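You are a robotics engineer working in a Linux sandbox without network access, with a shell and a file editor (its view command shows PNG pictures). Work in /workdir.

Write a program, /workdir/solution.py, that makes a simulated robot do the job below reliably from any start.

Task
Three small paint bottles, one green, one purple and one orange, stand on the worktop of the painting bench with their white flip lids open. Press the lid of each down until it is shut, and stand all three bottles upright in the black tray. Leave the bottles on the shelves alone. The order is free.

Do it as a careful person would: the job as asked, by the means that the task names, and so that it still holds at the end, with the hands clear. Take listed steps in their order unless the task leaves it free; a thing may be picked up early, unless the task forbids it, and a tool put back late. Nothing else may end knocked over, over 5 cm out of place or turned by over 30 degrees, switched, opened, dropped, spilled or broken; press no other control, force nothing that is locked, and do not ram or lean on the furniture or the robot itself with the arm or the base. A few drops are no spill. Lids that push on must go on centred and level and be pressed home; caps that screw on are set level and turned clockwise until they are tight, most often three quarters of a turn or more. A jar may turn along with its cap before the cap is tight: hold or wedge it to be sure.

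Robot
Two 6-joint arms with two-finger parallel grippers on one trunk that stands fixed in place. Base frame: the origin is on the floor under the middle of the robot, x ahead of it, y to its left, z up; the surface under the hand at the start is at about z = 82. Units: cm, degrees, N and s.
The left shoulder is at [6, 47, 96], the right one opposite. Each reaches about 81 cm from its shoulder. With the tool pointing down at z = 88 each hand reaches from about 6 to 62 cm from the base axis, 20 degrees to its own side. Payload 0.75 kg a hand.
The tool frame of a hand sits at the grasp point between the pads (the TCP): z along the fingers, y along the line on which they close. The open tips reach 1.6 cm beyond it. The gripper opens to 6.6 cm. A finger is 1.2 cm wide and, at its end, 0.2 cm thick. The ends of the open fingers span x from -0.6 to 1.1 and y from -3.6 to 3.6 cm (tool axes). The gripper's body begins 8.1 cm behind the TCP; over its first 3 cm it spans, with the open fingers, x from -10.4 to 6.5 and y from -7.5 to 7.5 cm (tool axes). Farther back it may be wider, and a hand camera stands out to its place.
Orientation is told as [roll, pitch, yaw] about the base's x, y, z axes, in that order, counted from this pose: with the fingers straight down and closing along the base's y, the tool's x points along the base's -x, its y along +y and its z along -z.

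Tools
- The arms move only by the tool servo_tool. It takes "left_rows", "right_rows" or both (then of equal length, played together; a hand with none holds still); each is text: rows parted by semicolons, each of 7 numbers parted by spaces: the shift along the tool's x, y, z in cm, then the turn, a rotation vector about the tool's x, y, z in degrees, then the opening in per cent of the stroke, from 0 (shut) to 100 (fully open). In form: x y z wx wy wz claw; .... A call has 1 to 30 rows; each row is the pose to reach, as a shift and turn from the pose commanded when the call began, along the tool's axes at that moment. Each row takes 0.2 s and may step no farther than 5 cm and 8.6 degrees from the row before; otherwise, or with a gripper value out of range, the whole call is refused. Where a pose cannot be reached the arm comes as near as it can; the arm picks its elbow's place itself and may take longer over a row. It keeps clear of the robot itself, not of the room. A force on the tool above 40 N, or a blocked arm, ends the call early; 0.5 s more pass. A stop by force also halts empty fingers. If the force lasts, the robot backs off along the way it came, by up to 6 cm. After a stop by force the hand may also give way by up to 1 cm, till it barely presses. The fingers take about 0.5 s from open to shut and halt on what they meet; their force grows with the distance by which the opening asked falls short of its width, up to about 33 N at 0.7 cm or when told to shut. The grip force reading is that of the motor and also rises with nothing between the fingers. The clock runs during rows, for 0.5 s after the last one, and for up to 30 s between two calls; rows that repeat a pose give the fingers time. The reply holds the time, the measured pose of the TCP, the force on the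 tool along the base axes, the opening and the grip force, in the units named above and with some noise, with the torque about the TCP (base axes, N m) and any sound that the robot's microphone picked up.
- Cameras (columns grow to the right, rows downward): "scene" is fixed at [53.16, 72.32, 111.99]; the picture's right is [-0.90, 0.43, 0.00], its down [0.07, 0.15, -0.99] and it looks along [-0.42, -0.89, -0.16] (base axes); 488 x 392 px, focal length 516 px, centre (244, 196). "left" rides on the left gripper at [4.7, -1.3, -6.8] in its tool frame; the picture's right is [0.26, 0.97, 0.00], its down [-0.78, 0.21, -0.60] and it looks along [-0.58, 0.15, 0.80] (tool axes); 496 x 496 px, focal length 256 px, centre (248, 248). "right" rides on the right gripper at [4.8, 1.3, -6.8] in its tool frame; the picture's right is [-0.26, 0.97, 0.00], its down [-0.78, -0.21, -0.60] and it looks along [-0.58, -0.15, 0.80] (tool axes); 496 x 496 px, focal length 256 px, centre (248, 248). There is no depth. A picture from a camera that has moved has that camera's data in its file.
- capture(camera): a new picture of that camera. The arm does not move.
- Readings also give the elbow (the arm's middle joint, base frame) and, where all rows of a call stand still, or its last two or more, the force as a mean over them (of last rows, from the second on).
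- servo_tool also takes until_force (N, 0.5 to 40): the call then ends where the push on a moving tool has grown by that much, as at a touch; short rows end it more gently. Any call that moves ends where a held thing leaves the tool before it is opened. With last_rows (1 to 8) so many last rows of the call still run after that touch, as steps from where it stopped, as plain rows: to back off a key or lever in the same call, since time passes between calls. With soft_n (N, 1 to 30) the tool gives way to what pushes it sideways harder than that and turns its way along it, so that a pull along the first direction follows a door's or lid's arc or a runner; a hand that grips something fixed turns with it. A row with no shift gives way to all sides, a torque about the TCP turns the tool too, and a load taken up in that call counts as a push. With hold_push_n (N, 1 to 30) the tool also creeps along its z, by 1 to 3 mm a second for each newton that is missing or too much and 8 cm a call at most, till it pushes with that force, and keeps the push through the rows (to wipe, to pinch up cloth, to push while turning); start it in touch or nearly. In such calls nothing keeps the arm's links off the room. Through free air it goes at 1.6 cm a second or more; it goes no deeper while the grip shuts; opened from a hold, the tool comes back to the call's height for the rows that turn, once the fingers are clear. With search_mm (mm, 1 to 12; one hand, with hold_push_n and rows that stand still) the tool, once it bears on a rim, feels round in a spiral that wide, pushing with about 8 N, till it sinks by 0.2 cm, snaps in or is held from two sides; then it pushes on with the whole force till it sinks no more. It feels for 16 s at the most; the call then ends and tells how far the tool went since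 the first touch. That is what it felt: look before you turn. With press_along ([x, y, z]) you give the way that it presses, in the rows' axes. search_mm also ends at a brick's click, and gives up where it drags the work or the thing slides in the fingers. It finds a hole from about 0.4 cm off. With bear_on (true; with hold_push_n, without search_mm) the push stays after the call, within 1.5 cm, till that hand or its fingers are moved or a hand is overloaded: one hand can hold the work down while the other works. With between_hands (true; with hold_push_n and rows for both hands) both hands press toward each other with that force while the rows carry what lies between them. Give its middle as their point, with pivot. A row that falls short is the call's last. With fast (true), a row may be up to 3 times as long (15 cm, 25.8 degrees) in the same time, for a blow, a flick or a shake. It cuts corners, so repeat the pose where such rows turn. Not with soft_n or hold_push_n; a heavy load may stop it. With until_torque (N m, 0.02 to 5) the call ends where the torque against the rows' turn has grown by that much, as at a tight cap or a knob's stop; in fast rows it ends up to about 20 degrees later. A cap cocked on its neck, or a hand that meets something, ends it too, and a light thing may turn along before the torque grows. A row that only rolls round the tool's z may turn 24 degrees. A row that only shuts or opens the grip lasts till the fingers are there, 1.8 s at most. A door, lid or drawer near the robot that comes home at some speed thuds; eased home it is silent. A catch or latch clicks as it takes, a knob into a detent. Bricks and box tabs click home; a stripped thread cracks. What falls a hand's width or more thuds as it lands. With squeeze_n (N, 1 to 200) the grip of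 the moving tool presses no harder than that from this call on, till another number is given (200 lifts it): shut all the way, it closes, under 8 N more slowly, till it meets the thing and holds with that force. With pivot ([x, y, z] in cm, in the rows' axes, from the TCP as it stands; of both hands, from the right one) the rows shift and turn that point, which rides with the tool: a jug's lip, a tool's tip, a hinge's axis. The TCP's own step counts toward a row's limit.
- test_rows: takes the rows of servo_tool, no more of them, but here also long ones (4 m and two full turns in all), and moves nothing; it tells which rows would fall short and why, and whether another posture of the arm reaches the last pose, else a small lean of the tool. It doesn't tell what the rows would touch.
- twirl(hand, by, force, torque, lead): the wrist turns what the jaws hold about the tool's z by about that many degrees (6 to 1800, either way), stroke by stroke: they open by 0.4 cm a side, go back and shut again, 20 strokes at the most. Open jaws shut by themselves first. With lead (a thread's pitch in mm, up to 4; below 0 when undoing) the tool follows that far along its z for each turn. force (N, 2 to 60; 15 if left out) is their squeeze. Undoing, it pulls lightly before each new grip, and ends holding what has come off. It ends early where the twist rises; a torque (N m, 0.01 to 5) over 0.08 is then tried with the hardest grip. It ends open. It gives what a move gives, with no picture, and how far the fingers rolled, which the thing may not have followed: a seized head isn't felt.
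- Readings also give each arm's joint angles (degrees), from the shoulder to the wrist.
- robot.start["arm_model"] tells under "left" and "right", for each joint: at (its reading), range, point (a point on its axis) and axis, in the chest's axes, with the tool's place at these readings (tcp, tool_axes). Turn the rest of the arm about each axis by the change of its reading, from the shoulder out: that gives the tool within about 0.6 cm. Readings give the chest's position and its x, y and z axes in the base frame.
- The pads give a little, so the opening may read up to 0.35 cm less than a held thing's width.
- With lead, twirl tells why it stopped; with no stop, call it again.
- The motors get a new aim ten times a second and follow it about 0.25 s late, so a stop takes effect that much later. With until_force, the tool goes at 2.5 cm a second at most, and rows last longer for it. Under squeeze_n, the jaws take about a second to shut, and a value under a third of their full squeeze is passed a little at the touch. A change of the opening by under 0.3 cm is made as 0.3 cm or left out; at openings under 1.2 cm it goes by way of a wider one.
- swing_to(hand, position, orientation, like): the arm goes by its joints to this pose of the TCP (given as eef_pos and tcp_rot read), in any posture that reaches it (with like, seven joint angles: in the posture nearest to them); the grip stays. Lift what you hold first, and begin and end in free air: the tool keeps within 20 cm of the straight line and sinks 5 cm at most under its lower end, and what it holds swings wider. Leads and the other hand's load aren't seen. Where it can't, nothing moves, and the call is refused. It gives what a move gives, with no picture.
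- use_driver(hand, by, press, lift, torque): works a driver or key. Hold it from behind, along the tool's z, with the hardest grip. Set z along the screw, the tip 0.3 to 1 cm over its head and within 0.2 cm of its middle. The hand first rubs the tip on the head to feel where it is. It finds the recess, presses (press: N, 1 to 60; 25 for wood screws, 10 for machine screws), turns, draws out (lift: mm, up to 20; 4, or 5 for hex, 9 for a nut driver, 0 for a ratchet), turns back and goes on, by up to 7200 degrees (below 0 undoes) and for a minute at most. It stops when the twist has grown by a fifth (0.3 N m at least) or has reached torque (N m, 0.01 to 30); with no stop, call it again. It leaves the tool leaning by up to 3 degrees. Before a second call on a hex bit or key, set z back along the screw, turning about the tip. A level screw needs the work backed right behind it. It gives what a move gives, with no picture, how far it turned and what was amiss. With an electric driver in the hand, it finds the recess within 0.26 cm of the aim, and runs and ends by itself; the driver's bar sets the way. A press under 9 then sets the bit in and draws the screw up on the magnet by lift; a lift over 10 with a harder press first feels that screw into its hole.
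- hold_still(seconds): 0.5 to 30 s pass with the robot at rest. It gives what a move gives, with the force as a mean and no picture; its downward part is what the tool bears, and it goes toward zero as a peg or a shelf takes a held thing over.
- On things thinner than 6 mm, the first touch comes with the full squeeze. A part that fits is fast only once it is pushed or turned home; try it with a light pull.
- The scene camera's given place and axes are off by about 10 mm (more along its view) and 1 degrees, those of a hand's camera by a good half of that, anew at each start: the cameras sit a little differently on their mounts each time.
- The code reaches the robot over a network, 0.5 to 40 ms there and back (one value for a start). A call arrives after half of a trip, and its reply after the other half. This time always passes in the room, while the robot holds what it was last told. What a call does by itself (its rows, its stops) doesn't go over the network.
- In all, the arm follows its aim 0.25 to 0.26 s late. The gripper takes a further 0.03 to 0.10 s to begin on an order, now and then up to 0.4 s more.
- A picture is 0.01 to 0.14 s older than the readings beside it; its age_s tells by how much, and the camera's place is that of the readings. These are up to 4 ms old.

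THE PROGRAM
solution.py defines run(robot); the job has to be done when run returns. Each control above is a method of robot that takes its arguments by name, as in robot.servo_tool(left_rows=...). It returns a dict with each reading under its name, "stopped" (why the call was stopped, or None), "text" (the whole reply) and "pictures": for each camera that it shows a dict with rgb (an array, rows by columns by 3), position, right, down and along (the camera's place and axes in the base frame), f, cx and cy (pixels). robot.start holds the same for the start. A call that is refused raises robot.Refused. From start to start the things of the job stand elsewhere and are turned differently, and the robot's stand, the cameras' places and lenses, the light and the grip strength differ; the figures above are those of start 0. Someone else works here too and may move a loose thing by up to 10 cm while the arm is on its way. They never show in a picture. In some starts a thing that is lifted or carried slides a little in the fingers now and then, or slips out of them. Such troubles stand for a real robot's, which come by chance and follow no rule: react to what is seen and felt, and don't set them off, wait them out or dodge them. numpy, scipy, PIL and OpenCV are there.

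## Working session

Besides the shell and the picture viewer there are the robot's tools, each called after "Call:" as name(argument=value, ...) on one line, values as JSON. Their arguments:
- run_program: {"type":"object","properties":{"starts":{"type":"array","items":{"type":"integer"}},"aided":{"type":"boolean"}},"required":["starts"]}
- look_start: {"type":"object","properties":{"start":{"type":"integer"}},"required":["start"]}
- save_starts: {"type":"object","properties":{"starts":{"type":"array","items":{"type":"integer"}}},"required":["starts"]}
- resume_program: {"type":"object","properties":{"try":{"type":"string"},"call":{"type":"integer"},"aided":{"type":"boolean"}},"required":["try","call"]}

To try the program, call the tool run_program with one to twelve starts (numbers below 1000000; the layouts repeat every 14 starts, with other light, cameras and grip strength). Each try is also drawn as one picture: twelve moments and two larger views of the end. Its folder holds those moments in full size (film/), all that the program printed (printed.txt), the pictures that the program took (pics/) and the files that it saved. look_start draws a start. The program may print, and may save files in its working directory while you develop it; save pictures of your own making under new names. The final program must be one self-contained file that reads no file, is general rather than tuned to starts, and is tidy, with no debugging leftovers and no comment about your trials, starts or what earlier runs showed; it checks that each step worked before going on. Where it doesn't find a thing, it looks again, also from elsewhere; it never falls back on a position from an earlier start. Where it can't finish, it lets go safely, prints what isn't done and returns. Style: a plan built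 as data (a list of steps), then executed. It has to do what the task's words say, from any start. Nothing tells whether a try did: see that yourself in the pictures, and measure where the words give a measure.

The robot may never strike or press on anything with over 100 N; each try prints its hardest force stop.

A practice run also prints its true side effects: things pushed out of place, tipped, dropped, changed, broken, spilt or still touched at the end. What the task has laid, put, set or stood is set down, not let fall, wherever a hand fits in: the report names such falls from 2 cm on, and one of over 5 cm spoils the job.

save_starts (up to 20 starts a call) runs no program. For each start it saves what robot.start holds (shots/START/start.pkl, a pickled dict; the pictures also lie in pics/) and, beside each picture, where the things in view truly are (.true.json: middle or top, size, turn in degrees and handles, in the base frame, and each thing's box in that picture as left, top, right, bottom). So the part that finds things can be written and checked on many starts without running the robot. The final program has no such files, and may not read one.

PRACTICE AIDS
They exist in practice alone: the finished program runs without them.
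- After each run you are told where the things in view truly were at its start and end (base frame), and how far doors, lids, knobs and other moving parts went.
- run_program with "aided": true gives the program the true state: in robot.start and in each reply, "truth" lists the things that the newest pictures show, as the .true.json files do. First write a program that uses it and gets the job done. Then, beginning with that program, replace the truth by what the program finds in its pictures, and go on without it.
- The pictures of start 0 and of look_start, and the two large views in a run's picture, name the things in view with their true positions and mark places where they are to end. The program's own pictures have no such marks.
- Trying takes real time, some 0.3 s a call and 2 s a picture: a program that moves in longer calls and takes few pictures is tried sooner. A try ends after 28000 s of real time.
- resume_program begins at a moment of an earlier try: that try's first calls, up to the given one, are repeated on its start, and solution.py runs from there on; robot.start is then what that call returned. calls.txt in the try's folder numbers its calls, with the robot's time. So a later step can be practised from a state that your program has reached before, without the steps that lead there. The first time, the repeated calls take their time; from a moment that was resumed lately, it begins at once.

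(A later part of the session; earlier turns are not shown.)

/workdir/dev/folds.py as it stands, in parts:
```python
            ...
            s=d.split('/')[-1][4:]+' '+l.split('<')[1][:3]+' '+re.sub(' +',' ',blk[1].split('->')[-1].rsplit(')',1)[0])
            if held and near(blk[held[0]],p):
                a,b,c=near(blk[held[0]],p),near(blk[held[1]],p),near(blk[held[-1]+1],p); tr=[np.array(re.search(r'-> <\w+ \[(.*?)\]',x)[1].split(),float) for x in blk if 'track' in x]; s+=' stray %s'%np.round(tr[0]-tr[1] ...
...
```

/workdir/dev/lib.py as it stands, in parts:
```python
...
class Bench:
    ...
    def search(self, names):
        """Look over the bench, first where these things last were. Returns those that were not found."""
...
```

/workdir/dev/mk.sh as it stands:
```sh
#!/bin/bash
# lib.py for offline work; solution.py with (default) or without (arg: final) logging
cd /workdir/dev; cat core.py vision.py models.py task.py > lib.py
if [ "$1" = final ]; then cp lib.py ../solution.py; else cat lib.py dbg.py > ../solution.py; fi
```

```bash
cd /workdir/dev; python3 folds.py 034 | cut -c1-150
```

```text
start209 pur  (right ([ 0 15 0] 27.7) stray [0.  0.1 0.5] lid 100.1>70.8>71.7 tilt 2>0 up 0.0 shift 0.0 fz 9
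start209 pur  (right ([ 0 15 0] 30.6) stray [-0.1  0.1  0.5] lid 71.6>38.2>38.6 tilt 2>0 up 0.1 shift 0.1 fz 7
start209 gre  (left ([ 0 -15 0] 27.8) stray [-0.5 -0.1 -0.3] lid 103.1>73.3>73.1 tilt 1>0 up 0.0 shift 0.1 fz 4
start209 gre  (left ([ 0 -15 0] 17.9) stray [-0.3 -0.1 -0.2] lid 73.1>54.1>54.1 tilt 0>0 up 0.0 shift 0.2 fz 4
start209 ora  (left ([ 0 15 0] 28.6) stray [ 0.5 -0.2  0.6] lid 100.1>71.3>70.8 tilt 1>0 up 0.0 shift 0.2 fz 18
start209 ora  (left ([ 0 15 0] 28.8) stray [ 0.5 -0.2  0.7] lid 70.6>21.2>21.6 tilt 1>0 up 0.0 shift 0.2 fz 9
start212 ora  (left ([ 0 15 0] 28.7) stray [ 0.6 -0.2  0.9] lid 99.9>72.6>72.5 tilt 1>0 up 0.0 shift 0.4 fz 11
start212 ora  (left ([ 0 15 0] 28.9) stray [ 0.5 -0.2  1. ] lid 74.5>20.3>25.4 tilt 6>0 up 0.1 shift 1.5 fz 3
start212 gre  (left ([ 0 15 0] 28.2) stray [ 0.7 -0.1  1. ] lid 100.2>74.1>74.0 tilt 1>0 up 0.0 shift 0.4 fz 13
start212 gre  (left ([ 0 15 0] 29.9) stray [ 0.7 -0.1  1.1] lid 75.6>26.6>28.3 tilt 1>0 up 0.0 shift 0.1 fz 8
start212 pur  (right ([ 0 15 0] 28.3) stray [-0.2  0.1  0. ] lid 100.2>78.6>78.9 tilt 1>0 up 0.0 shift 0.1 fz 3
start212 pur  (right ([ 0 15 0] 30.2) stray [-0.3  0.1 -0.2] lid 78.6>45.8>45.8 tilt 1>0 up 0.1 shift 0.0 fz 7
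start213 gre  (left ([ 0 15 15] 28.7) stray [-0.6  0.3 -0.7] lid 99.9>71.9>71.9 tilt 1>0 up 0.0 shift 0.1 fz 4
start213 gre  (left ([ 0 10 15] 29.0) stray [-0.5  0.3 -0.9] lid 72.2>46.1>45.1 tilt 3>0 up 0.0 shift 0.6 fz 0
start213 pur  (right ([0 5 0] 27.6) stray [ 0.1 -0.3  0.2] lid 100.9>71.7>71.7 tilt 0>0 up 0.0 shift 0.0 fz 6
start213 pur  (right ([0 5 0] 28.7) stray [ 0.3 -0.3  0. ] lid 73.2>41.9>41.8 tilt 1>0 up 0.0 shift 0.1 fz 9
start213 ora  (left ([ 0 15 0] 28.5) stray [-0.6  0.  -0.3] lid 100.0>78.3>78.1 tilt 1>0 up 0.0 shift 0.2 fz 10
start213 ora  (left ([ 0 15 0] 30.2) stray [-0.5  0.  -0.4] lid 78.2>42.6>42.4 tilt 2>0 up 0.0 shift 0.0 fz 14
start214 gre  (left ([ 0 40 0] 27.8) stray [-0.2  0.3  0.2] lid 100.2>74.0>74.1 tilt 0>0 up 0.0 shift 0.1 fz 3
start214 gre  (left ([ 0 40 0] 29.0) stray [-0.2  0.3  0.3] lid 75.0>35.8>36.1 tilt 0>0 up -0.1 shift 0.1 fz 1
start214 ora  (left ([ 0 15 0] 28.9) stray [0.  0.2 0.1] lid 100.2>72.3>72.6 tilt 1>0 up 0.1 shift 0.1 fz 13
start214 ora  (left ([ 0 15 0] 29.2) stray [-0.1  0.1  0. ] lid 72.7>29.1>30.9 tilt 0>0 up 0.0 shift 0.0 fz 10
start214 pur  (right ([ 0 15 0] 29.8) stray [-0.6  0.  -0.5] lid 100.2>74.3>74.0 tilt 1>0 up 0.0 shift 0.1 fz 7
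start214 pur  (right ([ 0 15 0] 30.8) stray [-0.6  0.1 -0.7] lid 74.0>27.5>27.5 tilt 2>0 up 0.0 shift 0.0 fz 11
start215 pur  (right ([180 15 0] 28.7) stray [0.  0.5 0.2] lid 100.1>53.1>52.0 tilt 1>0 up 0.0 shift 0.2 fz 14
start215 pur  (right ([180 15 0] 27.1) stray [0.  0.4 0.1] lid 51.9>22.1>22.6 tilt 4>0 up 0.0 shift 0.1 fz 14
start215 ora  (left ([0 5 0] 27.9) stray [-0.1 -0.3 -0.5] lid 100.1>70.2>71.4 tilt 2>0 up 0.0 shift 0.1 fz 2
start215 ora  (left ([0 5 0] 29.8) stray [-0.1 -0.2 -0.7] lid 71.2>38.6>38.9 tilt 2>0 up 0.0 shift 0.0 fz 6
start215 gre  (left ([ 0 15 0] 27.5) stray [0.2 0.5 0.3] lid 100.6>74.4>74.4 tilt 2>0 up 0.0 shift 0.1 fz 11
start215 gre  (left ([ 0 15 0] 31.0) stray [0.2 0.5 0.4] lid 74.2>27.5>30.2 tilt 2>0 up 0.0 shift 0.5 fz 6
start216 ora  (left ([ 0 15 0] 28.8) stray [-0.2  0.3 -0.3] lid 100.0>70.3>70.3 tilt 1>0 up 0.1 shift 0.1 fz 19
start216 ora  (left ([ 0 15 0] 29.2) stray [-0.1  0.2 -0.3] lid 70.2>27.3>28.7 tilt 1>0 up 0.0 shift 0.2 fz 18
start216 pur  (right ([180 15 0] 28.8) stray [0.  0.1 0.2] lid 101.0>43.5>38.6 tilt 1>0 up 0.0 shift 0.4 fz 9
start216 pur  (right ([180 15 0] 25.8)
start216 gre  (left ([ 0 15 0] 28.4) stray [ 0.4 -0.2  0.5] lid 99.7>70.6>70.6 tilt 1>0 up 0.0 shift 0.1 fz 10
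start216 gre  (left ([ 0 15 0] 29.1) stray [ 0.3 -0.1  0.4] lid 70.5>35.0>35.9 tilt 1>0 up 0.0 shift 0.2 fz 10
start217 pur  (right ([180 15 0] 27.1) stray [0.  0.3 0.5] lid 100.4>63.8>64.5 tilt 1>0 up 0.0 shift 0.2 fz 14
start217 pur  (right ([ 0 15 0] 25.0) stray [-0.1  0.3  0.8] lid 64.3>32.2>34.8 tilt 2>0 up 0.0 shift 0.3 fz 6Traceback (most recent call last):
  File "/workdir/dev/folds.py", line 19, in <module>
    a,b,c=near(blk[held[0]],p),near(blk[held[1]],p),near(blk[held[-1]+1],p); tr=[np.array(re.search(r'-> <\w+ \[(.*?)\]',x)[1].split(),float) for x in blk if 'track' in x]; s+=' stray %s'%np.round(tr[0]-tr[1],1)
                                        ~~~~^^^
IndexError: list index out of range
```

```bash
cd /workdir/runs; grep -n -v '^ *[0-9.]* *\. ' 034_start218/log.txt | grep -n -i 'purple' | cut -c1-210 | head -70
```

```text
4:4:  15.5 >> search  (tray green orange purple)
9:9:  25.0    find_bottle pic5 purple False -> <purple [ 43.1 -24.6  90.8] h-157 lid100 tilt4> a11 e6 s0.64 0.3s
33:59:  95.4    find_bottle pic14 purple False -> <purple [ 45.8 -27.2  91.1] h135 lid99 tilt2> a18 e12 s0.86 0.2s
55:95: 140.6 >> make_ready  purple
56:96: 140.6 >> inspect  purple
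58:98: 145.8    find_bottle pic24 purple False -> <purple [ 44.1 -24.3  91.2] h127 lid98 tilt4> a9 e13 s0.89 0.2s
59:99: 145.8    track  pic24 purple 3.0 -> <purple [ 44.1 -24.3  91.2] h126 lid98 tilt0> 1.4s
60:100: 145.8 >> shut_lid  purple
61:101: 145.8 >> fold  <purple [ 44.1 -24.3  91.2] h126 lid98 tilt0>
62:102: 145.8    fold  <purple [ 44.1 -24.3  91.2] h126 lid98 tilt0> -> (right ([ 0 15  0] 27.9)) 0.0s
63:104: 152.3    track  pic25 purple 3.0 -> <purple [ 43.7 -23.9  91.5] h128 lid99 tilt0> 1.3s
64:105: 155.7    track  pic26 purple 3.0 -> <purple [ 43.2 -24.4  90.8] h127 lid98 tilt0> 1.2s
65:107: 157.9    track  pic27 purple 1.5 -> <purple [ 43.3 -24.5  90.7] h127 lid99 tilt0> 0.1s
66:112: 162.4    track  pic28 purple 1.5 -> <purple [ 43.5 -24.6  90.7] h127 lid99 tilt0> 0.1s
67:119: 172.9 >> fold  <purple [ 43.5 -24.6  90.7] h127 lid71 tilt0>
68:120: 172.9    fold  <purple [ 43.5 -24.6  90.7] h127 lid71 tilt0> -> (right ([ 0 15  0] 29.3)) 0.0s
69:122: 174.3    track  pic29 purple 3.0 -> <purple [ 44.5 -24.1  91.6] h125 lid120 tilt0> 1.5s
70:123: 178.0    track  pic30 purple 3.0 -> <purple [ 43.9 -24.4  90.7] h126 lid118 tilt0> 1.3s
71:124: 178.0 >> fold  <purple [ 43.9 -24.4  90.7] h126 lid118 tilt0>
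72:125: 178.0    fold  <purple [ 43.9 -24.4  90.7] h126 lid118 tilt0> -> (right ([ 0 15  0] 25.2)) 0.0s
73:127: 181.3    track  pic31 purple 3.0 -> <purple [ 44.3 -24.2  91.3] h125 lid118 tilt0> 1.2s
74:129: 184.6    track  pic32 purple 3.0 -> <purple [ 43.8 -24.6  90.8] h125 lid110 tilt0> 1.2s
75:134: 190.3    track  pic33 purple 1.5 -> <purple [ 44.1 -24.8  90.7] h125 lid112 tilt0> 0.1s
76:142: 201.6 >> fold  <purple [ 44.1 -24.8  90.7] h125 lid86 tilt0>
77:143: 201.6    fold  <purple [ 44.1 -24.8  90.7] h125 lid86 tilt0> -> (right ([ 0 10  0] 22.2)) 0.0s
78:145: 203.0    track  pic34 purple 3.0 -> <purple [ 44.6 -23.   91.5] h124 lid125 tilt0> 1.3s
79:146: 206.4    track  pic35 purple 3.0 -> <purple [ 44.  -23.3  90.8] h123 lid122 tilt0> 1.2s
80:147: 206.4 >> fold  <purple [ 44.  -23.3  90.8] h123 lid122 tilt0>
81:148: 206.4    fold  <purple [ 44.  -23.3  90.8] h123 lid122 tilt0> -> (right ([ 0 15  0] 26.8)) 0.0s
82:150: 209.6    track  pic36 purple 3.0 -> <purple [ 44.3 -23.1  91.4] h124 lid125 tilt0> 1.4s
83:152: 213.1    track  pic37 purple 3.0 -> <purple [ 43.9 -23.5  90.8] h124 lid128 tilt0> 1.3s
84:155: 217.2    track  pic38 purple 1.5 -> <purple [ 44.2 -23.7  90.6] h123 lid126 tilt0> 0.1s
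85:162: 227.8 >> fold  <purple [ 44.2 -23.7  90.6] h123 lid99 tilt0>
86:163: 227.8    fold  <purple [ 44.2 -23.7  90.6] h123 lid99 tilt0> -> (right ([ 0 15  0] 28.4)) 0.0s
87:165: 229.2    track  pic39 purple 3.0 -> <purple [ 45.  -23.2  91.2] h123 lid108 tilt0> 1.3s
88:167: 232.7    track  pic40 purple 3.0 -> <purple [ 44.6 -23.7  90.7] h121 lid131 tilt0> 1.3s
89:168: 232.7 >> fold  <purple [ 44.6 -23.7  90.7] h121 lid131 tilt0>
90:169: 232.7    fold  <purple [ 44.6 -23.7  90.7] h121 lid131 tilt0> -> (right ([ 0 15  0] 29.7)) 0.0s
91:171: 236.3    track  pic41 purple 3.0 -> <purple [ 45.  -23.1  91.2] h123 lid110 tilt0> 1.4s
92:173: 239.9    track  pic42 purple 3.0 -> <purple [ 44.6 -23.7  90.7] h121 lid133 tilt0> 1.3s
93:176: 244.0    track  pic43 purple 1.5 -> <purple [ 44.8 -23.9  90.6] h121 lid135 tilt0> 0.1s
94:183: 254.4 >> fold  <purple [ 44.8 -23.9  90.6] h121 lid105 tilt0>
95:184: 254.4    fold  <purple [ 44.8 -23.9  90.6] h121 lid105 tilt0> -> (right ([ 0 15  0] 31.4)) 0.0s
96:186: 255.8    track  pic44 purple 3.0 -> <purple [ 45.7 -23.2  91.4] h121 lid129 tilt0> 1.4s
97:188: 259.5    track  pic45 purple 3.0 -> <purple [ 45.1 -23.6  90.7] h119 lid136 tilt0> 1.2s
98:189: 259.5 >> fold  <purple [ 45.1 -23.6  90.7] h119 lid136 tilt0>
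99:190: 259.5    fold  <purple [ 45.1 -23.6  90.7] h119 lid136 tilt0> -> (right ([ 0 15  0] 31.3)) 0.0s
100:192: 263.0    track  pic46 purple 3.0 -> <purple [ 45.6 -23.3  91.5] h119 lid148 tilt0> 1.4s
101:194: 266.7    track  pic47 purple 3.0 -> <purple [ 45.1 -23.7  90.6] h119 lid148 tilt0> 1.3s
102:196: 269.2    track  pic48 purple 1.5 -> <purple [ 45.2 -23.8  90.5] h119 lid147 tilt0> 0.1s
103:200: 272.8    track  pic49 purple 1.5 -> <purple [ 45.4 -23.9  90.6] h119 lid148 tilt0> 0.1s
104:207: 283.0 >> fold  <purple [ 45.4 -23.9  90.6] h119 lid117 tilt0>
105:208: 283.0    fold  <purple [ 45.4 -23.9  90.6] h119 lid117 tilt0> -> (right ([ 0 10  0] 24.9)) 0.0s
106:210: 284.3    track  pic50 purple 3.0 -> <purple [ 45.9 -23.   91.5] h118 lid146 tilt0> 1.4s
107:212: 287.8    track  pic51 purple 3.0 -> <purple [ 45.3 -23.3  90.7] h117 lid147 tilt0> 1.2s
108:213: 287.8 !! shut_lid the purple bottle's lid is not shut
112:217: 287.8 >> make_ready  purple
113:218: 287.8 >> inspect  purple
116:221: 291.8    find_bottle pic52 purple False -> <purple [ 46.  -22.9  91.4] h117 lid147 tilt5> a12 e14 s0.88 0.3s
118:223: 291.8    track  pic52 purple 3.0 -> <purple [ 46.  -22.9  91.4] h117 lid148 tilt0> 1.4s
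119:224: 291.8 >> shut_lid  purple
120:225: 291.8 >> fold  <purple [ 46.  -22.9  91.4] h117 lid148 tilt0>
121:226: 291.8    fold  <purple [ 46.  -22.9  91.4] h117 lid148 tilt0> -> (right ([180  15   0] 26.4)) 0.1s
122:229: 300.5    track  pic53 purple 3.0 -> <purple [ 45.6 -23.7  91.2] h117 lid144 tilt0> 1.2s
123:231: 303.8    track  pic54 purple 3.0 -> <purple [ 45.4 -24.2  90.7] h118 lid146 tilt0> 1.4s
124:236: 309.9    track  pic55 purple 1.5 -> <purple [ 45.7 -24.4  90.7] h116 lid145 tilt0> 0.1s
125:246: 323.1 >> fold  <purple [ 45.7 -24.4  90.7] h116 lid118 tilt0>
126:247: 323.1    fold  <purple [ 45.7 -24.4  90.7] h116 lid118 tilt0> -> (right ([180  15   0] 25.4)) 0.0s
127:249: 324.4    track  pic56 purple 3.0 -> <purple [ 46.1 -23.6  91.2] h118 lid138 tilt0> 1.2s
128:251: 327.7    track  pic57 purple 3.0 -> <purple [ 45.7 -23.9  90.7] h118 lid124 tilt0> 1.5s
```

```bash
cd /workdir/runs; sed -n 103,145p 034_start218/log.txt | cut -c1-200; echo; grep -n 'green' 034_start217/log.txt | grep 'track\|fold  <.*->' | cut -c1-140 | head -30
```

```text
 152.3       . r [ 44.18 -24.56  98.8 ] [0.3, -12.6, 126.0] w 4.79 f [-15.0, -5.7, -3.8]  lid 100.0 btl [44.3, -24.5, 86.5] tilt 0 h 133.0 
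 152.3    track  pic25 purple 3.0 -> <purple [ 43.7 -23.9  91.5] h128 lid99 tilt0> 1.3s
 155.7    track  pic26 purple 3.0 -> <purple [ 43.2 -24.4  90.8] h127 lid98 tilt0> 1.2s
 157.9       . r [ 40.91 -21.39  98.35] [-0.4, 14.8, 127.1] w 4.79 f [14.3, 13.0, 1.6]  lid 100.0 btl [44.3, -24.5, 86.5] tilt 0 h 133.0 
 157.9    track  pic27 purple 1.5 -> <purple [ 43.3 -24.5  90.7] h127 lid99 tilt0> 0.1s
 159.6       . r [ 41.72 -22.33  94.58] [-0.1, 14.9, 126.7] w 4.79 f [-3.2, -2.5, 2.1]  lid 100.0 btl [44.3, -24.5, 86.5] tilt 0 h 133.0 
 160.5       . r [ 41.65 -22.14  94.96] [0.1, 15.2, 127.1] w 4.79 f [3.1, 1.8, -4.6]  lid 100.0 btl [44.3, -24.5, 86.5] tilt 0 h 133.0 
 161.4       . r [ 41.77 -22.14  94.92] [-0.3, 14.9, 126.9] w 4.79 f [13.9, 13.0, 0.6]  lid 100.0 btl [44.3, -24.5, 86.5] tilt 0 h 133.0 
 162.4       . r [ 41.68 -22.31  94.88] [-0.1, 14.9, 126.9] w 4.79 f [12.4, 11.8, -2.4]  lid 100.0 btl [44.3, -24.5, 86.5] tilt 0 h 133.0 
 162.4    track  pic28 purple 1.5 -> <purple [ 43.5 -24.6  90.7] h127 lid99 tilt0> 0.1s
 163.9       . r [ 42.23 -22.87  92.8 ] [-0.1, 15.0, 126.6] w 4.79 f [1.1, 1.8, 5.5]  lid 100.0 btl [44.3, -24.5, 86.5] tilt 0 h 133.0 
 166.0       . r [ 42.24 -22.95  92.7 ] [-0.1, 15.1, 126.8] w 2.43 f [-3.2, -1.2, 3.7]  lid 101.3 btl [44.3, -24.5, 86.5] tilt 0 h 133.0 
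 168.7       . r [ 43.29 -22.81  93.18] [-1.0, -12.9, 127.0] w 2.43 f [-12.5, -4.3, 4.1]  lid 114.3 btl [45.0, -24.7, 86.6] tilt 1 h 132.0 
 169.6       . r [ 43.29 -22.81  93.17] [-0.9, -12.7, 126.6] w 2.43 f [-0.3, -1.0, -3.8]  lid 115.0 btl [45.0, -24.7, 86.6] tilt 1 h 131.0 
 171.1       . r [ 43.28 -22.79  93.19] [-0.9, -12.8, 126.6] w 4.83 f [3.3, 1.0, -0.5]  lid 115.1 btl [44.9, -24.7, 86.5] tilt 0 h 131.0 
 172.9       . r [ 43.84 -23.81  98.34] [-0.8, -12.7, 126.3] w 4.83 f [0.3, 0.8, -8.1]  lid 115.1 btl [44.9, -24.7, 86.5] tilt 0 h 131.0 
 172.9 >> fold  <purple [ 43.5 -24.6  90.7] h127 lid71 tilt0>
 172.9    fold  <purple [ 43.5 -24.6  90.7] h127 lid71 tilt0> -> (right ([ 0 15  0] 29.3)) 0.0s
 174.3       . r [ 44.16 -25.38  98.09] [-0.2, -14.4, 126.6] w 4.83 f [-0.3, 0.3, 1.7]  lid 115.1 btl [44.9, -24.7, 86.5] tilt 0 h 131.0 
 174.3    track  pic29 purple 3.0 -> <purple [ 44.5 -24.1  91.6] h125 lid120 tilt0> 1.5s
 178.0    track  pic30 purple 3.0 -> <purple [ 43.9 -24.4  90.7] h126 lid118 tilt0> 1.3s
 178.0 >> fold  <purple [ 43.9 -24.4  90.7] h126 lid118 tilt0>
 178.0    fold  <purple [ 43.9 -24.4  90.7] h126 lid118 tilt0> -> (right ([ 0 15  0] 25.2)) 0.0s
 181.3       . r [ 43.26 -24.08  98.06] [0.4, -10.0, 125.3] w 4.83 f [11.7, 6.7, -0.9]  lid 115.1 btl [44.9, -24.7, 86.5] tilt 0 h 131.0 
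 181.3    track  pic31 purple 3.0 -> <purple [ 44.3 -24.2  91.3] h125 lid118 tilt0> 1.2s
 184.6       . r [ 41.72 -20.97  98.1 ] [0.9, 15.0, 125.8] w 4.83 f [-10.4, -11.7, -4.9]  lid 115.1 btl [44.9, -24.7, 86.5] tilt 0 h 131.0 
 184.6    track  pic32 purple 3.0 -> <purple [ 43.8 -24.6  90.8] h125 lid110 tilt0> 1.2s
 187.5       . r [ 41.88 -22.56  94.1 ] [0.7, 14.9, 125.3] w 4.83 f [6.2, 6.0, 2.8]  lid 115.1 btl [44.9, -24.7, 86.5] tilt 0 h 131.0 
 188.4       . r [ 42.01 -22.19  94.84] [0.3, 15.1, 125.2] w 4.83 f [-4.4, -6.1, -4.9]  lid 115.1 btl [44.9, -24.7, 86.5] tilt 0 h 131.0 
 189.3       . r [ 42.06 -22.07  94.76] [-0.1, 14.9, 125.2] w 4.83 f [8.7, 8.2, 3.0]  lid 115.1 btl [44.9, -24.7, 86.5] tilt 0 h 131.0 
 190.3       . r [ 42.03 -22.33  94.66] [0.2, 15.3, 125.3] w 4.83 f [9.2, 7.8, -2.2]  lid 115.1 btl [44.9, -24.7, 86.5] tilt 0 h 131.0 
 190.3    track  pic33 purple 1.5 -> <purple [ 44.1 -24.8  90.7] h125 lid112 tilt0> 0.1s
 191.8       . r [ 42.52 -22.86  92.73] [-0.1, 15.0, 125.1] w 4.83 f [-0.5, 1.9, 6.9]  lid 115.1 btl [44.9, -24.7, 86.5] tilt 0 h 131.0 
 192.7       . r [ 42.7  -22.88  92.83] [-0.1, 14.9, 124.8] w 4.83 f [-13.0, -9.8, -1.0]  lid 115.1 btl [44.9, -24.7, 86.5] tilt 0 h 131.0 
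 194.9       . r [ 42.78 -22.84  92.82] [0.1, 15.0, 124.8] w 2.43 f [-1.4, -0.8, 4.0]  lid 115.1 btl [44.9, -24.6, 86.6] tilt 0 h 131.0 
 197.4       . r [ 44.06 -22.88  93.36] [-0.9, -10.1, 124.9] w 2.43 f [-14.9, -5.3, 5.3]  lid 115.9 btl [45.7, -24.7, 86.6] tilt 0 h 130.0 
 198.3       . r [ 44.25 -22.84  93.67] [-1.0, -9.9, 124.5] w 2.43 f [-9.1, -4.9, -5.1]  lid 125.2 btl [45.4, -24.1, 86.8] tilt 9 h 130.0 
 199.9       . r [ 44.29 -22.8   93.68] [-1.2, -9.9, 124.5] w 4.83 f [6.6, 3.2, 1.8]  lid 125.2 btl [45.0, -23.6, 86.5] tilt 0 h 130.0 
 201.6       . r [ 45.05 -23.53  98.88] [-1.4, -9.5, 124.3] w 4.83 f [1.7, 1.5, -9.1]  lid 125.2 btl [45.0, -23.6, 86.5] tilt 0 h 130.0 
 201.6 >> fold  <purple [ 44.1 -24.8  90.7] h125 lid86 tilt0>
 201.6    fold  <purple [ 44.1 -24.8  90.7] h125 lid86 tilt0> -> (right ([ 0 10  0] 22.2)) 0.0s
 203.0       . r [ 44.27 -25.24  98.42] [0.1, -11.7, 124.8] w 4.83 f [15.9, 7.5, -0.4]  lid 125.2 btl [45.0, -23.6, 86.5] tilt 0 h 130.0 
 203.0    track  pic34 purple 3.0 -> <purple [ 44.6 -23.   91.5] h124 lid125 tilt0> 1.3s

204: 263.4    track  pic44 green 3.0 -> <green [40.  28.8 91.1] h-133 lid98 tilt0> 1.4s
207: 263.4    fold  <green [40.  28.8 91.1] h-133 lid98 tilt0> -> (left ([ 0 15  0] 28.0)) 0.0s
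209: 270.4    track  pic45 green 3.0 -> <green [39.3 28.7 91.2] h-135 lid99 tilt0> 1.3s
211: 273.7    track  pic46 green 3.0 -> <green [39.  29.1 90.8] h-135 lid99 tilt0> 1.2s
213: 275.9    track  pic47 green 1.5 -> <green [39.1 29.2 90.7] h-135 lid100 tilt0> 0.1s
215: 277.6    track  pic48 green 1.5 -> <green [39.2 29.3 90.7] h-135 lid100 tilt0> 0.0s
223: 287.6    fold  <green [39.2 29.3 90.7] h-135 lid72 tilt0> -> (left ([ 0 15  0] 29.5)) 0.0s
225: 289.0    track  pic49 green 3.0 -> <green [39.9 29.  91.3] h-134 lid123 tilt0> 1.4s
226: 292.6    track  pic50 green 3.0 -> <green [39.6 29.3 90.8] h-134 lid117 tilt0> 1.2s
228: 292.6    fold  <green [39.6 29.3 90.8] h-134 lid117 tilt0> -> (left ([ 0 10  0] 25.0)) 0.0s
230: 296.0    track  pic51 green 3.0 -> <green [39.8 29.  91.3] h-133 lid122 tilt0> 1.4s
232: 299.4    track  pic52 green 3.0 -> <green [39.5 29.3 90.9] h-135 lid109 tilt0> 1.1s
235: 303.0    track  pic53 green 1.5 -> <green [39.7 29.4 90.8] h-134 lid110 tilt0> 0.1s
243: 313.5    fold  <green [39.7 29.4 90.8] h-134 lid85 tilt0> -> (left ([ 0 10  0] 21.5)) 0.0s
245: 314.8    track  pic54 green 3.0 -> <green [40.3 29.4 91.2] h-132 lid127 tilt0> 1.3s
246: 318.1    track  pic55 green 3.0 -> <green [40.2 29.7 90.8] h-133 lid126 tilt0> 0.9s
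248: 318.1    fold  <green [40.2 29.7 90.8] h-133 lid126 tilt0> -> (left ([ 0 15  0] 28.0)) 0.0s
250: 321.1    track  pic56 green 3.0 -> <green [40.3 29.4 91.2] h-132 lid128 tilt0> 1.3s
252: 324.4    track  pic57 green 3.0 -> <green [40.1 29.8 90.7] h-132 lid126 tilt0> 1.2s
254: 327.4    track  pic58 green 1.5 -> <green [40.2 29.9 90.7] h-133 lid127 tilt0> 0.1s
262: 337.5    fold  <green [40.2 29.9 90.7] h-133 lid99 tilt0> -> (left ([ 0 15  0] 28.4)) 0.0s
264: 338.9    track  pic59 green 3.0 -> <green [40.7 29.5 91.2] h-131 lid130 tilt0> 1.5s
266: 342.4    track  pic60 green 3.0 -> <green [40.5 29.9 90.8] h-131 lid131 tilt0> 1.1s
268: 342.4    fold  <green [40.5 29.9 90.8] h-131 lid131 tilt0> -> (left ([ 0 15  0] 29.6)) 0.0s
270: 345.7    track  pic61 green 3.0 -> <green [40.7 29.6 91.2] h-131 lid130 tilt0> 1.4s
272: 349.3    track  pic62 green 3.0 -> <green [40.4 29.9 90.7] h-131 lid131 tilt0> 1.1s
275: 353.2    track  pic63 green 1.5 -> <green [40.6 30.1 90.7] h-131 lid132 tilt0> 0.1s
283: 363.3    fold  <green [40.6 30.1 90.7] h-131 lid102 tilt0> -> (left ([ 0 15  0] 30.1)) 0.0s
285: 364.6    track  pic64 green 3.0 -> <green [41.1 29.7 91.3] h-130 lid148 tilt0> 1.4s
287: 368.2    track  pic65 green 3.0 -> <green [40.8 30.  90.7] h-130 lid146 tilt0> 1.1s
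```

```bash
cd /workdir/dev; sed -i 's/if held and near(blk\[held\[0\]\],p):/if len(held)>1 and near(blk[held[0]],p):/' folds.py; for r in 020 021 022 023 024 025 026 027 028; do echo $r $(ls -d ../runs/${r}_* | wc -l) $(python3 folds.py $r 2>/dev/null | grep -c tilt); done; for r in 020 021 022 023 024 025 026 027 028; do python3 folds.py $r 2>/dev/null | sed "s/^/$r /"; done > /tmp/oldfolds.txt; python3 - <<'E'
import re,numpy as np
R=[]
for l in open('/tmp/oldfolds.txt'):
    m=re.search(r'\] ([\d.]+)\) stray.*lid ([-\d.]+)>([-\d.]+)>([-\d.]+) tilt (\d+)>(\d+) up (\S+) shift (\S+) fz (\S+)',l)
    if m: R.append([float(x) for x in m.groups()]); 
    if m and (int(m[5])>=6 or float(m[2])-float(m[4])<10): print(l.strip()[:140])
R=np.array(R); print(len(R))
for name,s in (('first',R[:,1]>88),('second',R[:,1]<=88)):
    r=R[s]; print(name,len(r),'tilt pct',np.percentile(r[:,4],[50,90,97,100]),'shift',np.percentile(r[:,7],[50,90,97,100]),'progress/stroke',np.percentile((r[:,1]-r[:,3])/r[:,0],[0,3,10,50,90,100]).round(2),'fz',np.percentile(r[:,8],[10,50,90]))
E
```

```text
020 0 0
021 0 0
022 0 0
023 0 0
024 0 0
025 6 36
026 6 39
027 12 73
028 5 30
025 start146 pur  (right ([180 15 0] 26.6) stray [ 0.2  0.1 -0.1] lid 74.2>29.3>28.6 tilt 8>0 up 0.1 shift 1.8 fz 5
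026 start1007 gre  (left ([ 0 -15 0] 17.9) stray [-0.4 -0.1 -0.2] lid 75.5>62.6>62.6 tilt 7>0 up 0.1 shift 0.9 fz 2
026 start1075 pur  (right ([0 5 0] 28.4) stray [0.1 0.1 0.3] lid 101.4>100.6>100.7 tilt 9>0 up 0.1 shift 1.1 fz -0
026 start1075 gre  (left ([180 35 0] 28.0) stray [ 0.4  0.2 -0.1] lid 101.9>87.3>87.8 tilt 14>0 up 0.2 shift 1.8 fz 6
027 start2005 gre  (left ([ 0 15 15] 29.0) stray [-0.6  0.4 -0.9] lid 100.3>80.3>79.9 tilt 9>0 up 0.1 shift 1.4 fz 3
027 start2005 gre  (left ([ 0 10 15] 28.6) stray [-0.6  0.4 -0.9] lid 81.5>62.1>62.2 tilt 11>0 up 0.2 shift 1.0 fz 1
027 start2006 gre  (left ([ 0 40 0] 29.6) stray [-0.2  0.2  0.3] lid 76.9>55.5>56.0 tilt 8>0 up 0.1 shift 0.9 fz 2
027 start2008 pur  (right ([180 10 0] 24.6) stray [0.1 0.1 0. ] lid 71.9>35.6>35.7 tilt 7>0 up 0.1 shift 1.1 fz 4
027 start2009 pur  (right ([180 15 0] 27.0) stray [0.1 0.4 0.3] lid 74.1>38.7>34.7 tilt 7>0 up 0.1 shift 0.9 fz 6
178
first 88 tilt pct [ 1.    2.    5.95 14.  ] shift [0.1   0.4   0.795 1.8  ] progress/stroke [0.02 0.78 0.9  0.98 1.03 1.36] fz [1. 4. 8.]
second 90 tilt pct [ 1.    3.    7.33 11.  ] shift [0.1   0.53  1.033 1.8  ] progress/stroke [0.67 0.73 0.88 1.01 1.28 1.92] fz [0.9 4.  9. ]ls: cannot access '../runs/020_*': No such file or directory
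ls: cannot access '../runs/021_*': No such file or directory
ls: cannot access '../runs/022_*': No such file or directory
ls: cannot access '../runs/023_*': No such file or directory
ls: cannot access '../runs/024_*': No such file or directory
```

```bash
cd /workdir/dev; python3 folds.py 034 | grep 'start21[78]' | cut -c1-150 | grep tilt
```

```text
start217 pur  (right ([180 15 0] 27.1) stray [0.  0.3 0.5] lid 100.4>63.8>64.5 tilt 1>0 up 0.0 shift 0.2 fz 14
start217 pur  (right ([ 0 15 0] 25.0) stray [-0.1  0.3  0.8] lid 64.3>32.2>34.8 tilt 2>0 up 0.0 shift 0.3 fz 6
start217 ora  (left ([ 0 15 0] 29.7) stray [ 0.1 -0.5  0.5] lid 59.6>17.9>18.3 tilt 1>0 up 0.0 shift 0.5 fz 15
start217 gre  (left ([ 0 15 0] 28.0) stray [ 0.3 -0.4  0.4] lid 99.9>112.9>113.4 tilt 2>0 up 0.0 shift 0.5 fz 6
start217 gre  (left ([ 0 10 0] 25.0) stray [ 0.3 -0.3  0.4] lid 113.7>131.1>131.0 tilt 1>0 up 0.0 shift 0.7 fz 2
start217 gre  (left ([ 0 15 0] 28.0) stray [ 0.2 -0.4  0.5] lid 131.1>137.2>137.1 tilt 0>0 up 0.0 shift 0.4 fz 4
start217 gre  (left ([ 0 15 0] 29.6) stray [ 0.3 -0.3  0.5] lid 140.0>150.0>150.0 tilt 0>0 up 0.0 shift 0.4 fz 2
start217 gre  (left ([ 0 15 0] 26.0) stray [ 0.2 -0.3  0.6] lid 149.8>147.0>147.2 tilt 0>0 up -0.1 shift 0.2 fz 4
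start217 gre  (left ([ 0 15 0] 26.0) stray [ 0.2 -0.4  0.3] lid 147.6>150.0>150.0 tilt 0>0 up -0.1 shift 0.3 fz 8
start217 gre  (left ([180 15 0] 27.5) stray [ 0.3 -0.4  0.2] lid 150.0>150.0>150.0 tilt 0>0 up 0.0 shift 0.4 fz 6
start217 gre  (left ([180 15 0] 26.2) stray [ 0.4 -0.1 -0.1] lid 150.0>150.0>149.9 tilt 0>0 up 0.0 shift 0.2 fz 11
start217 gre  (left ([180 15 0] 26.6) stray [ 0.4 -0.1 -0.1] lid 150.0>150.0>150.0 tilt 0>0 up -0.1 shift 0.5 fz 9
start217 gre  (left ([180 15 0] 26.0) stray [ 0.3 -0.2  0. ] lid 150.0>150.0>150.0 tilt 0>0 up 0.0 shift 0.3 fz 5
start217 gre  (left ([180 15 0] 26.4) stray [ 0.3 -0.1  0. ] lid 150.0>150.0>150.0 tilt 0>0 up 0.0 shift 0.3 fz 5
start217 gre  (left ([ 0 45 0] 29.4) stray [ 0.  -0.6  0.1] lid 150.0>133.5>134.0 tilt 0>0 up 0.0 shift 0.6 fz 2
start217 gre  (left ([ 0 40 0] 24.3) stray [ 0.1 -0.4  0.3] lid 134.2>117.0>117.2 tilt 1>0 up 0.0 shift 0.4 fz 0
start217 gre  (left ([ 0 45 0] 27.5) stray [ 0.1 -0.5  0. ] lid 117.4>91.4>91.3 tilt 0>0 up -0.1 shift 0.3 fz -0
start217 gre  (left ([ 0 45 0] 23.8) stray [ 0.  -0.4  0.2] lid 91.3>68.4>69.2 tilt 0>0 up 0.0 shift 0.4 fz 2
start217 gre  (left ([ 0 45 0] 26.6) stray [ 0.  -0.5  0.3] lid 69.7>43.3>45.1 tilt 2>0 up 0.0 shift 0.7 fz 4
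start218 gre  (left ([ 0 15 0] 28.9) stray [-0.4  0.  -0.5] lid 100.0>70.4>70.4 tilt 1>0 up 0.0 shift 0.1 fz 10
start218 gre  (left ([ 0 20 0] 31.7) stray [-0.4  0.  -0.5] lid 70.2>31.9>32.2 tilt 1>0 up 0.0 shift 0.1 fz 6
start218 pur  (right ([ 0 15 0] 27.9) stray [0.5 0.5 0.7] lid 101.3>114.3>115.1 tilt 1>0 up 0.1 shift 0.6 fz 5
start218 pur  (right ([ 0 15 0] 25.2) stray [0.5 0.4 0.5] lid 115.1>115.9>125.2 tilt 0>0 up 0.0 shift 1.0 fz 4
start218 pur  (right ([ 0 15 0] 26.8) stray [0.4 0.4 0.6] lid 127.2>138.1>138.7 tilt 0>0 up 0.0 shift 0.6 fz 6
start218 pur  (right ([ 0 15 0] 29.7) stray [0.4 0.6 0.5] lid 140.1>150.0>150.0 tilt 0>0 up -0.1 shift 0.5 fz 3
start218 pur  (right ([ 0 15 0] 31.3) stray [0.5 0.4 0.9] lid 150.0>144.7>147.5 tilt 1>0 up 0.0 shift 0.4 fz 3
start218 pur  (right ([180 15 0] 26.4) stray [0.2 0.5 0.5] lid 148.1>130.6>130.8 tilt 2>0 up 0.0 shift 0.4 fz 8
start218 pur  (right ([180 15 0] 25.4) stray [0.4 0.3 0.5] lid 131.3>117.6>125.1 tilt 1>0 up 0.0 shift 0.4 fz 12
start218 pur  (right ([180 15 0] 25.9) stray [0.5 0.3 0.5] lid 125.9>108.9>111.0 tilt 1>0 up 0.0 shift 0.4 fz 12
start218 pur  (right ([180 15 0] 25.1) stray [0.4 0.3 0.5] lid 111.3>88.3>88.5 tilt 0>0 up -0.1 shift 0.2 fz 11
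start218 pur  (right ([180 10 0] 17.6) stray [0.3 0.2 0.3] lid 89.8>70.7>70.9 tilt 0>0 up -0.1 shift 0.2 fz 13
start218 pur  (right ([180 10 0] 17.2) stray [0.3 0.3 0.4] lid 71.7>50.7>51.0 tilt 0>0 up -0.1 shift 0.3 fz 13
start218 ora  (left ([180 15 0] 28.4) stray [-0.3  0.  -0.2] lid 100.1>66.3>65.9 tilt 0>0 up -0.1 shift 0.0 fz 11
start218 ora  (left ([180 15 0] 29.9) stray [-0.3 -0.1 -0.2] lid 65.9>26.2>26.1 tilt 1>0 up 0.0 shift 0.1 fz 12
```

```bash
cd /workdir/dev; cp old/task_030.py task.py; ./mk.sh final; cmp ../solution.py old/solution_030.py && echo identical
```

```text
identical
```

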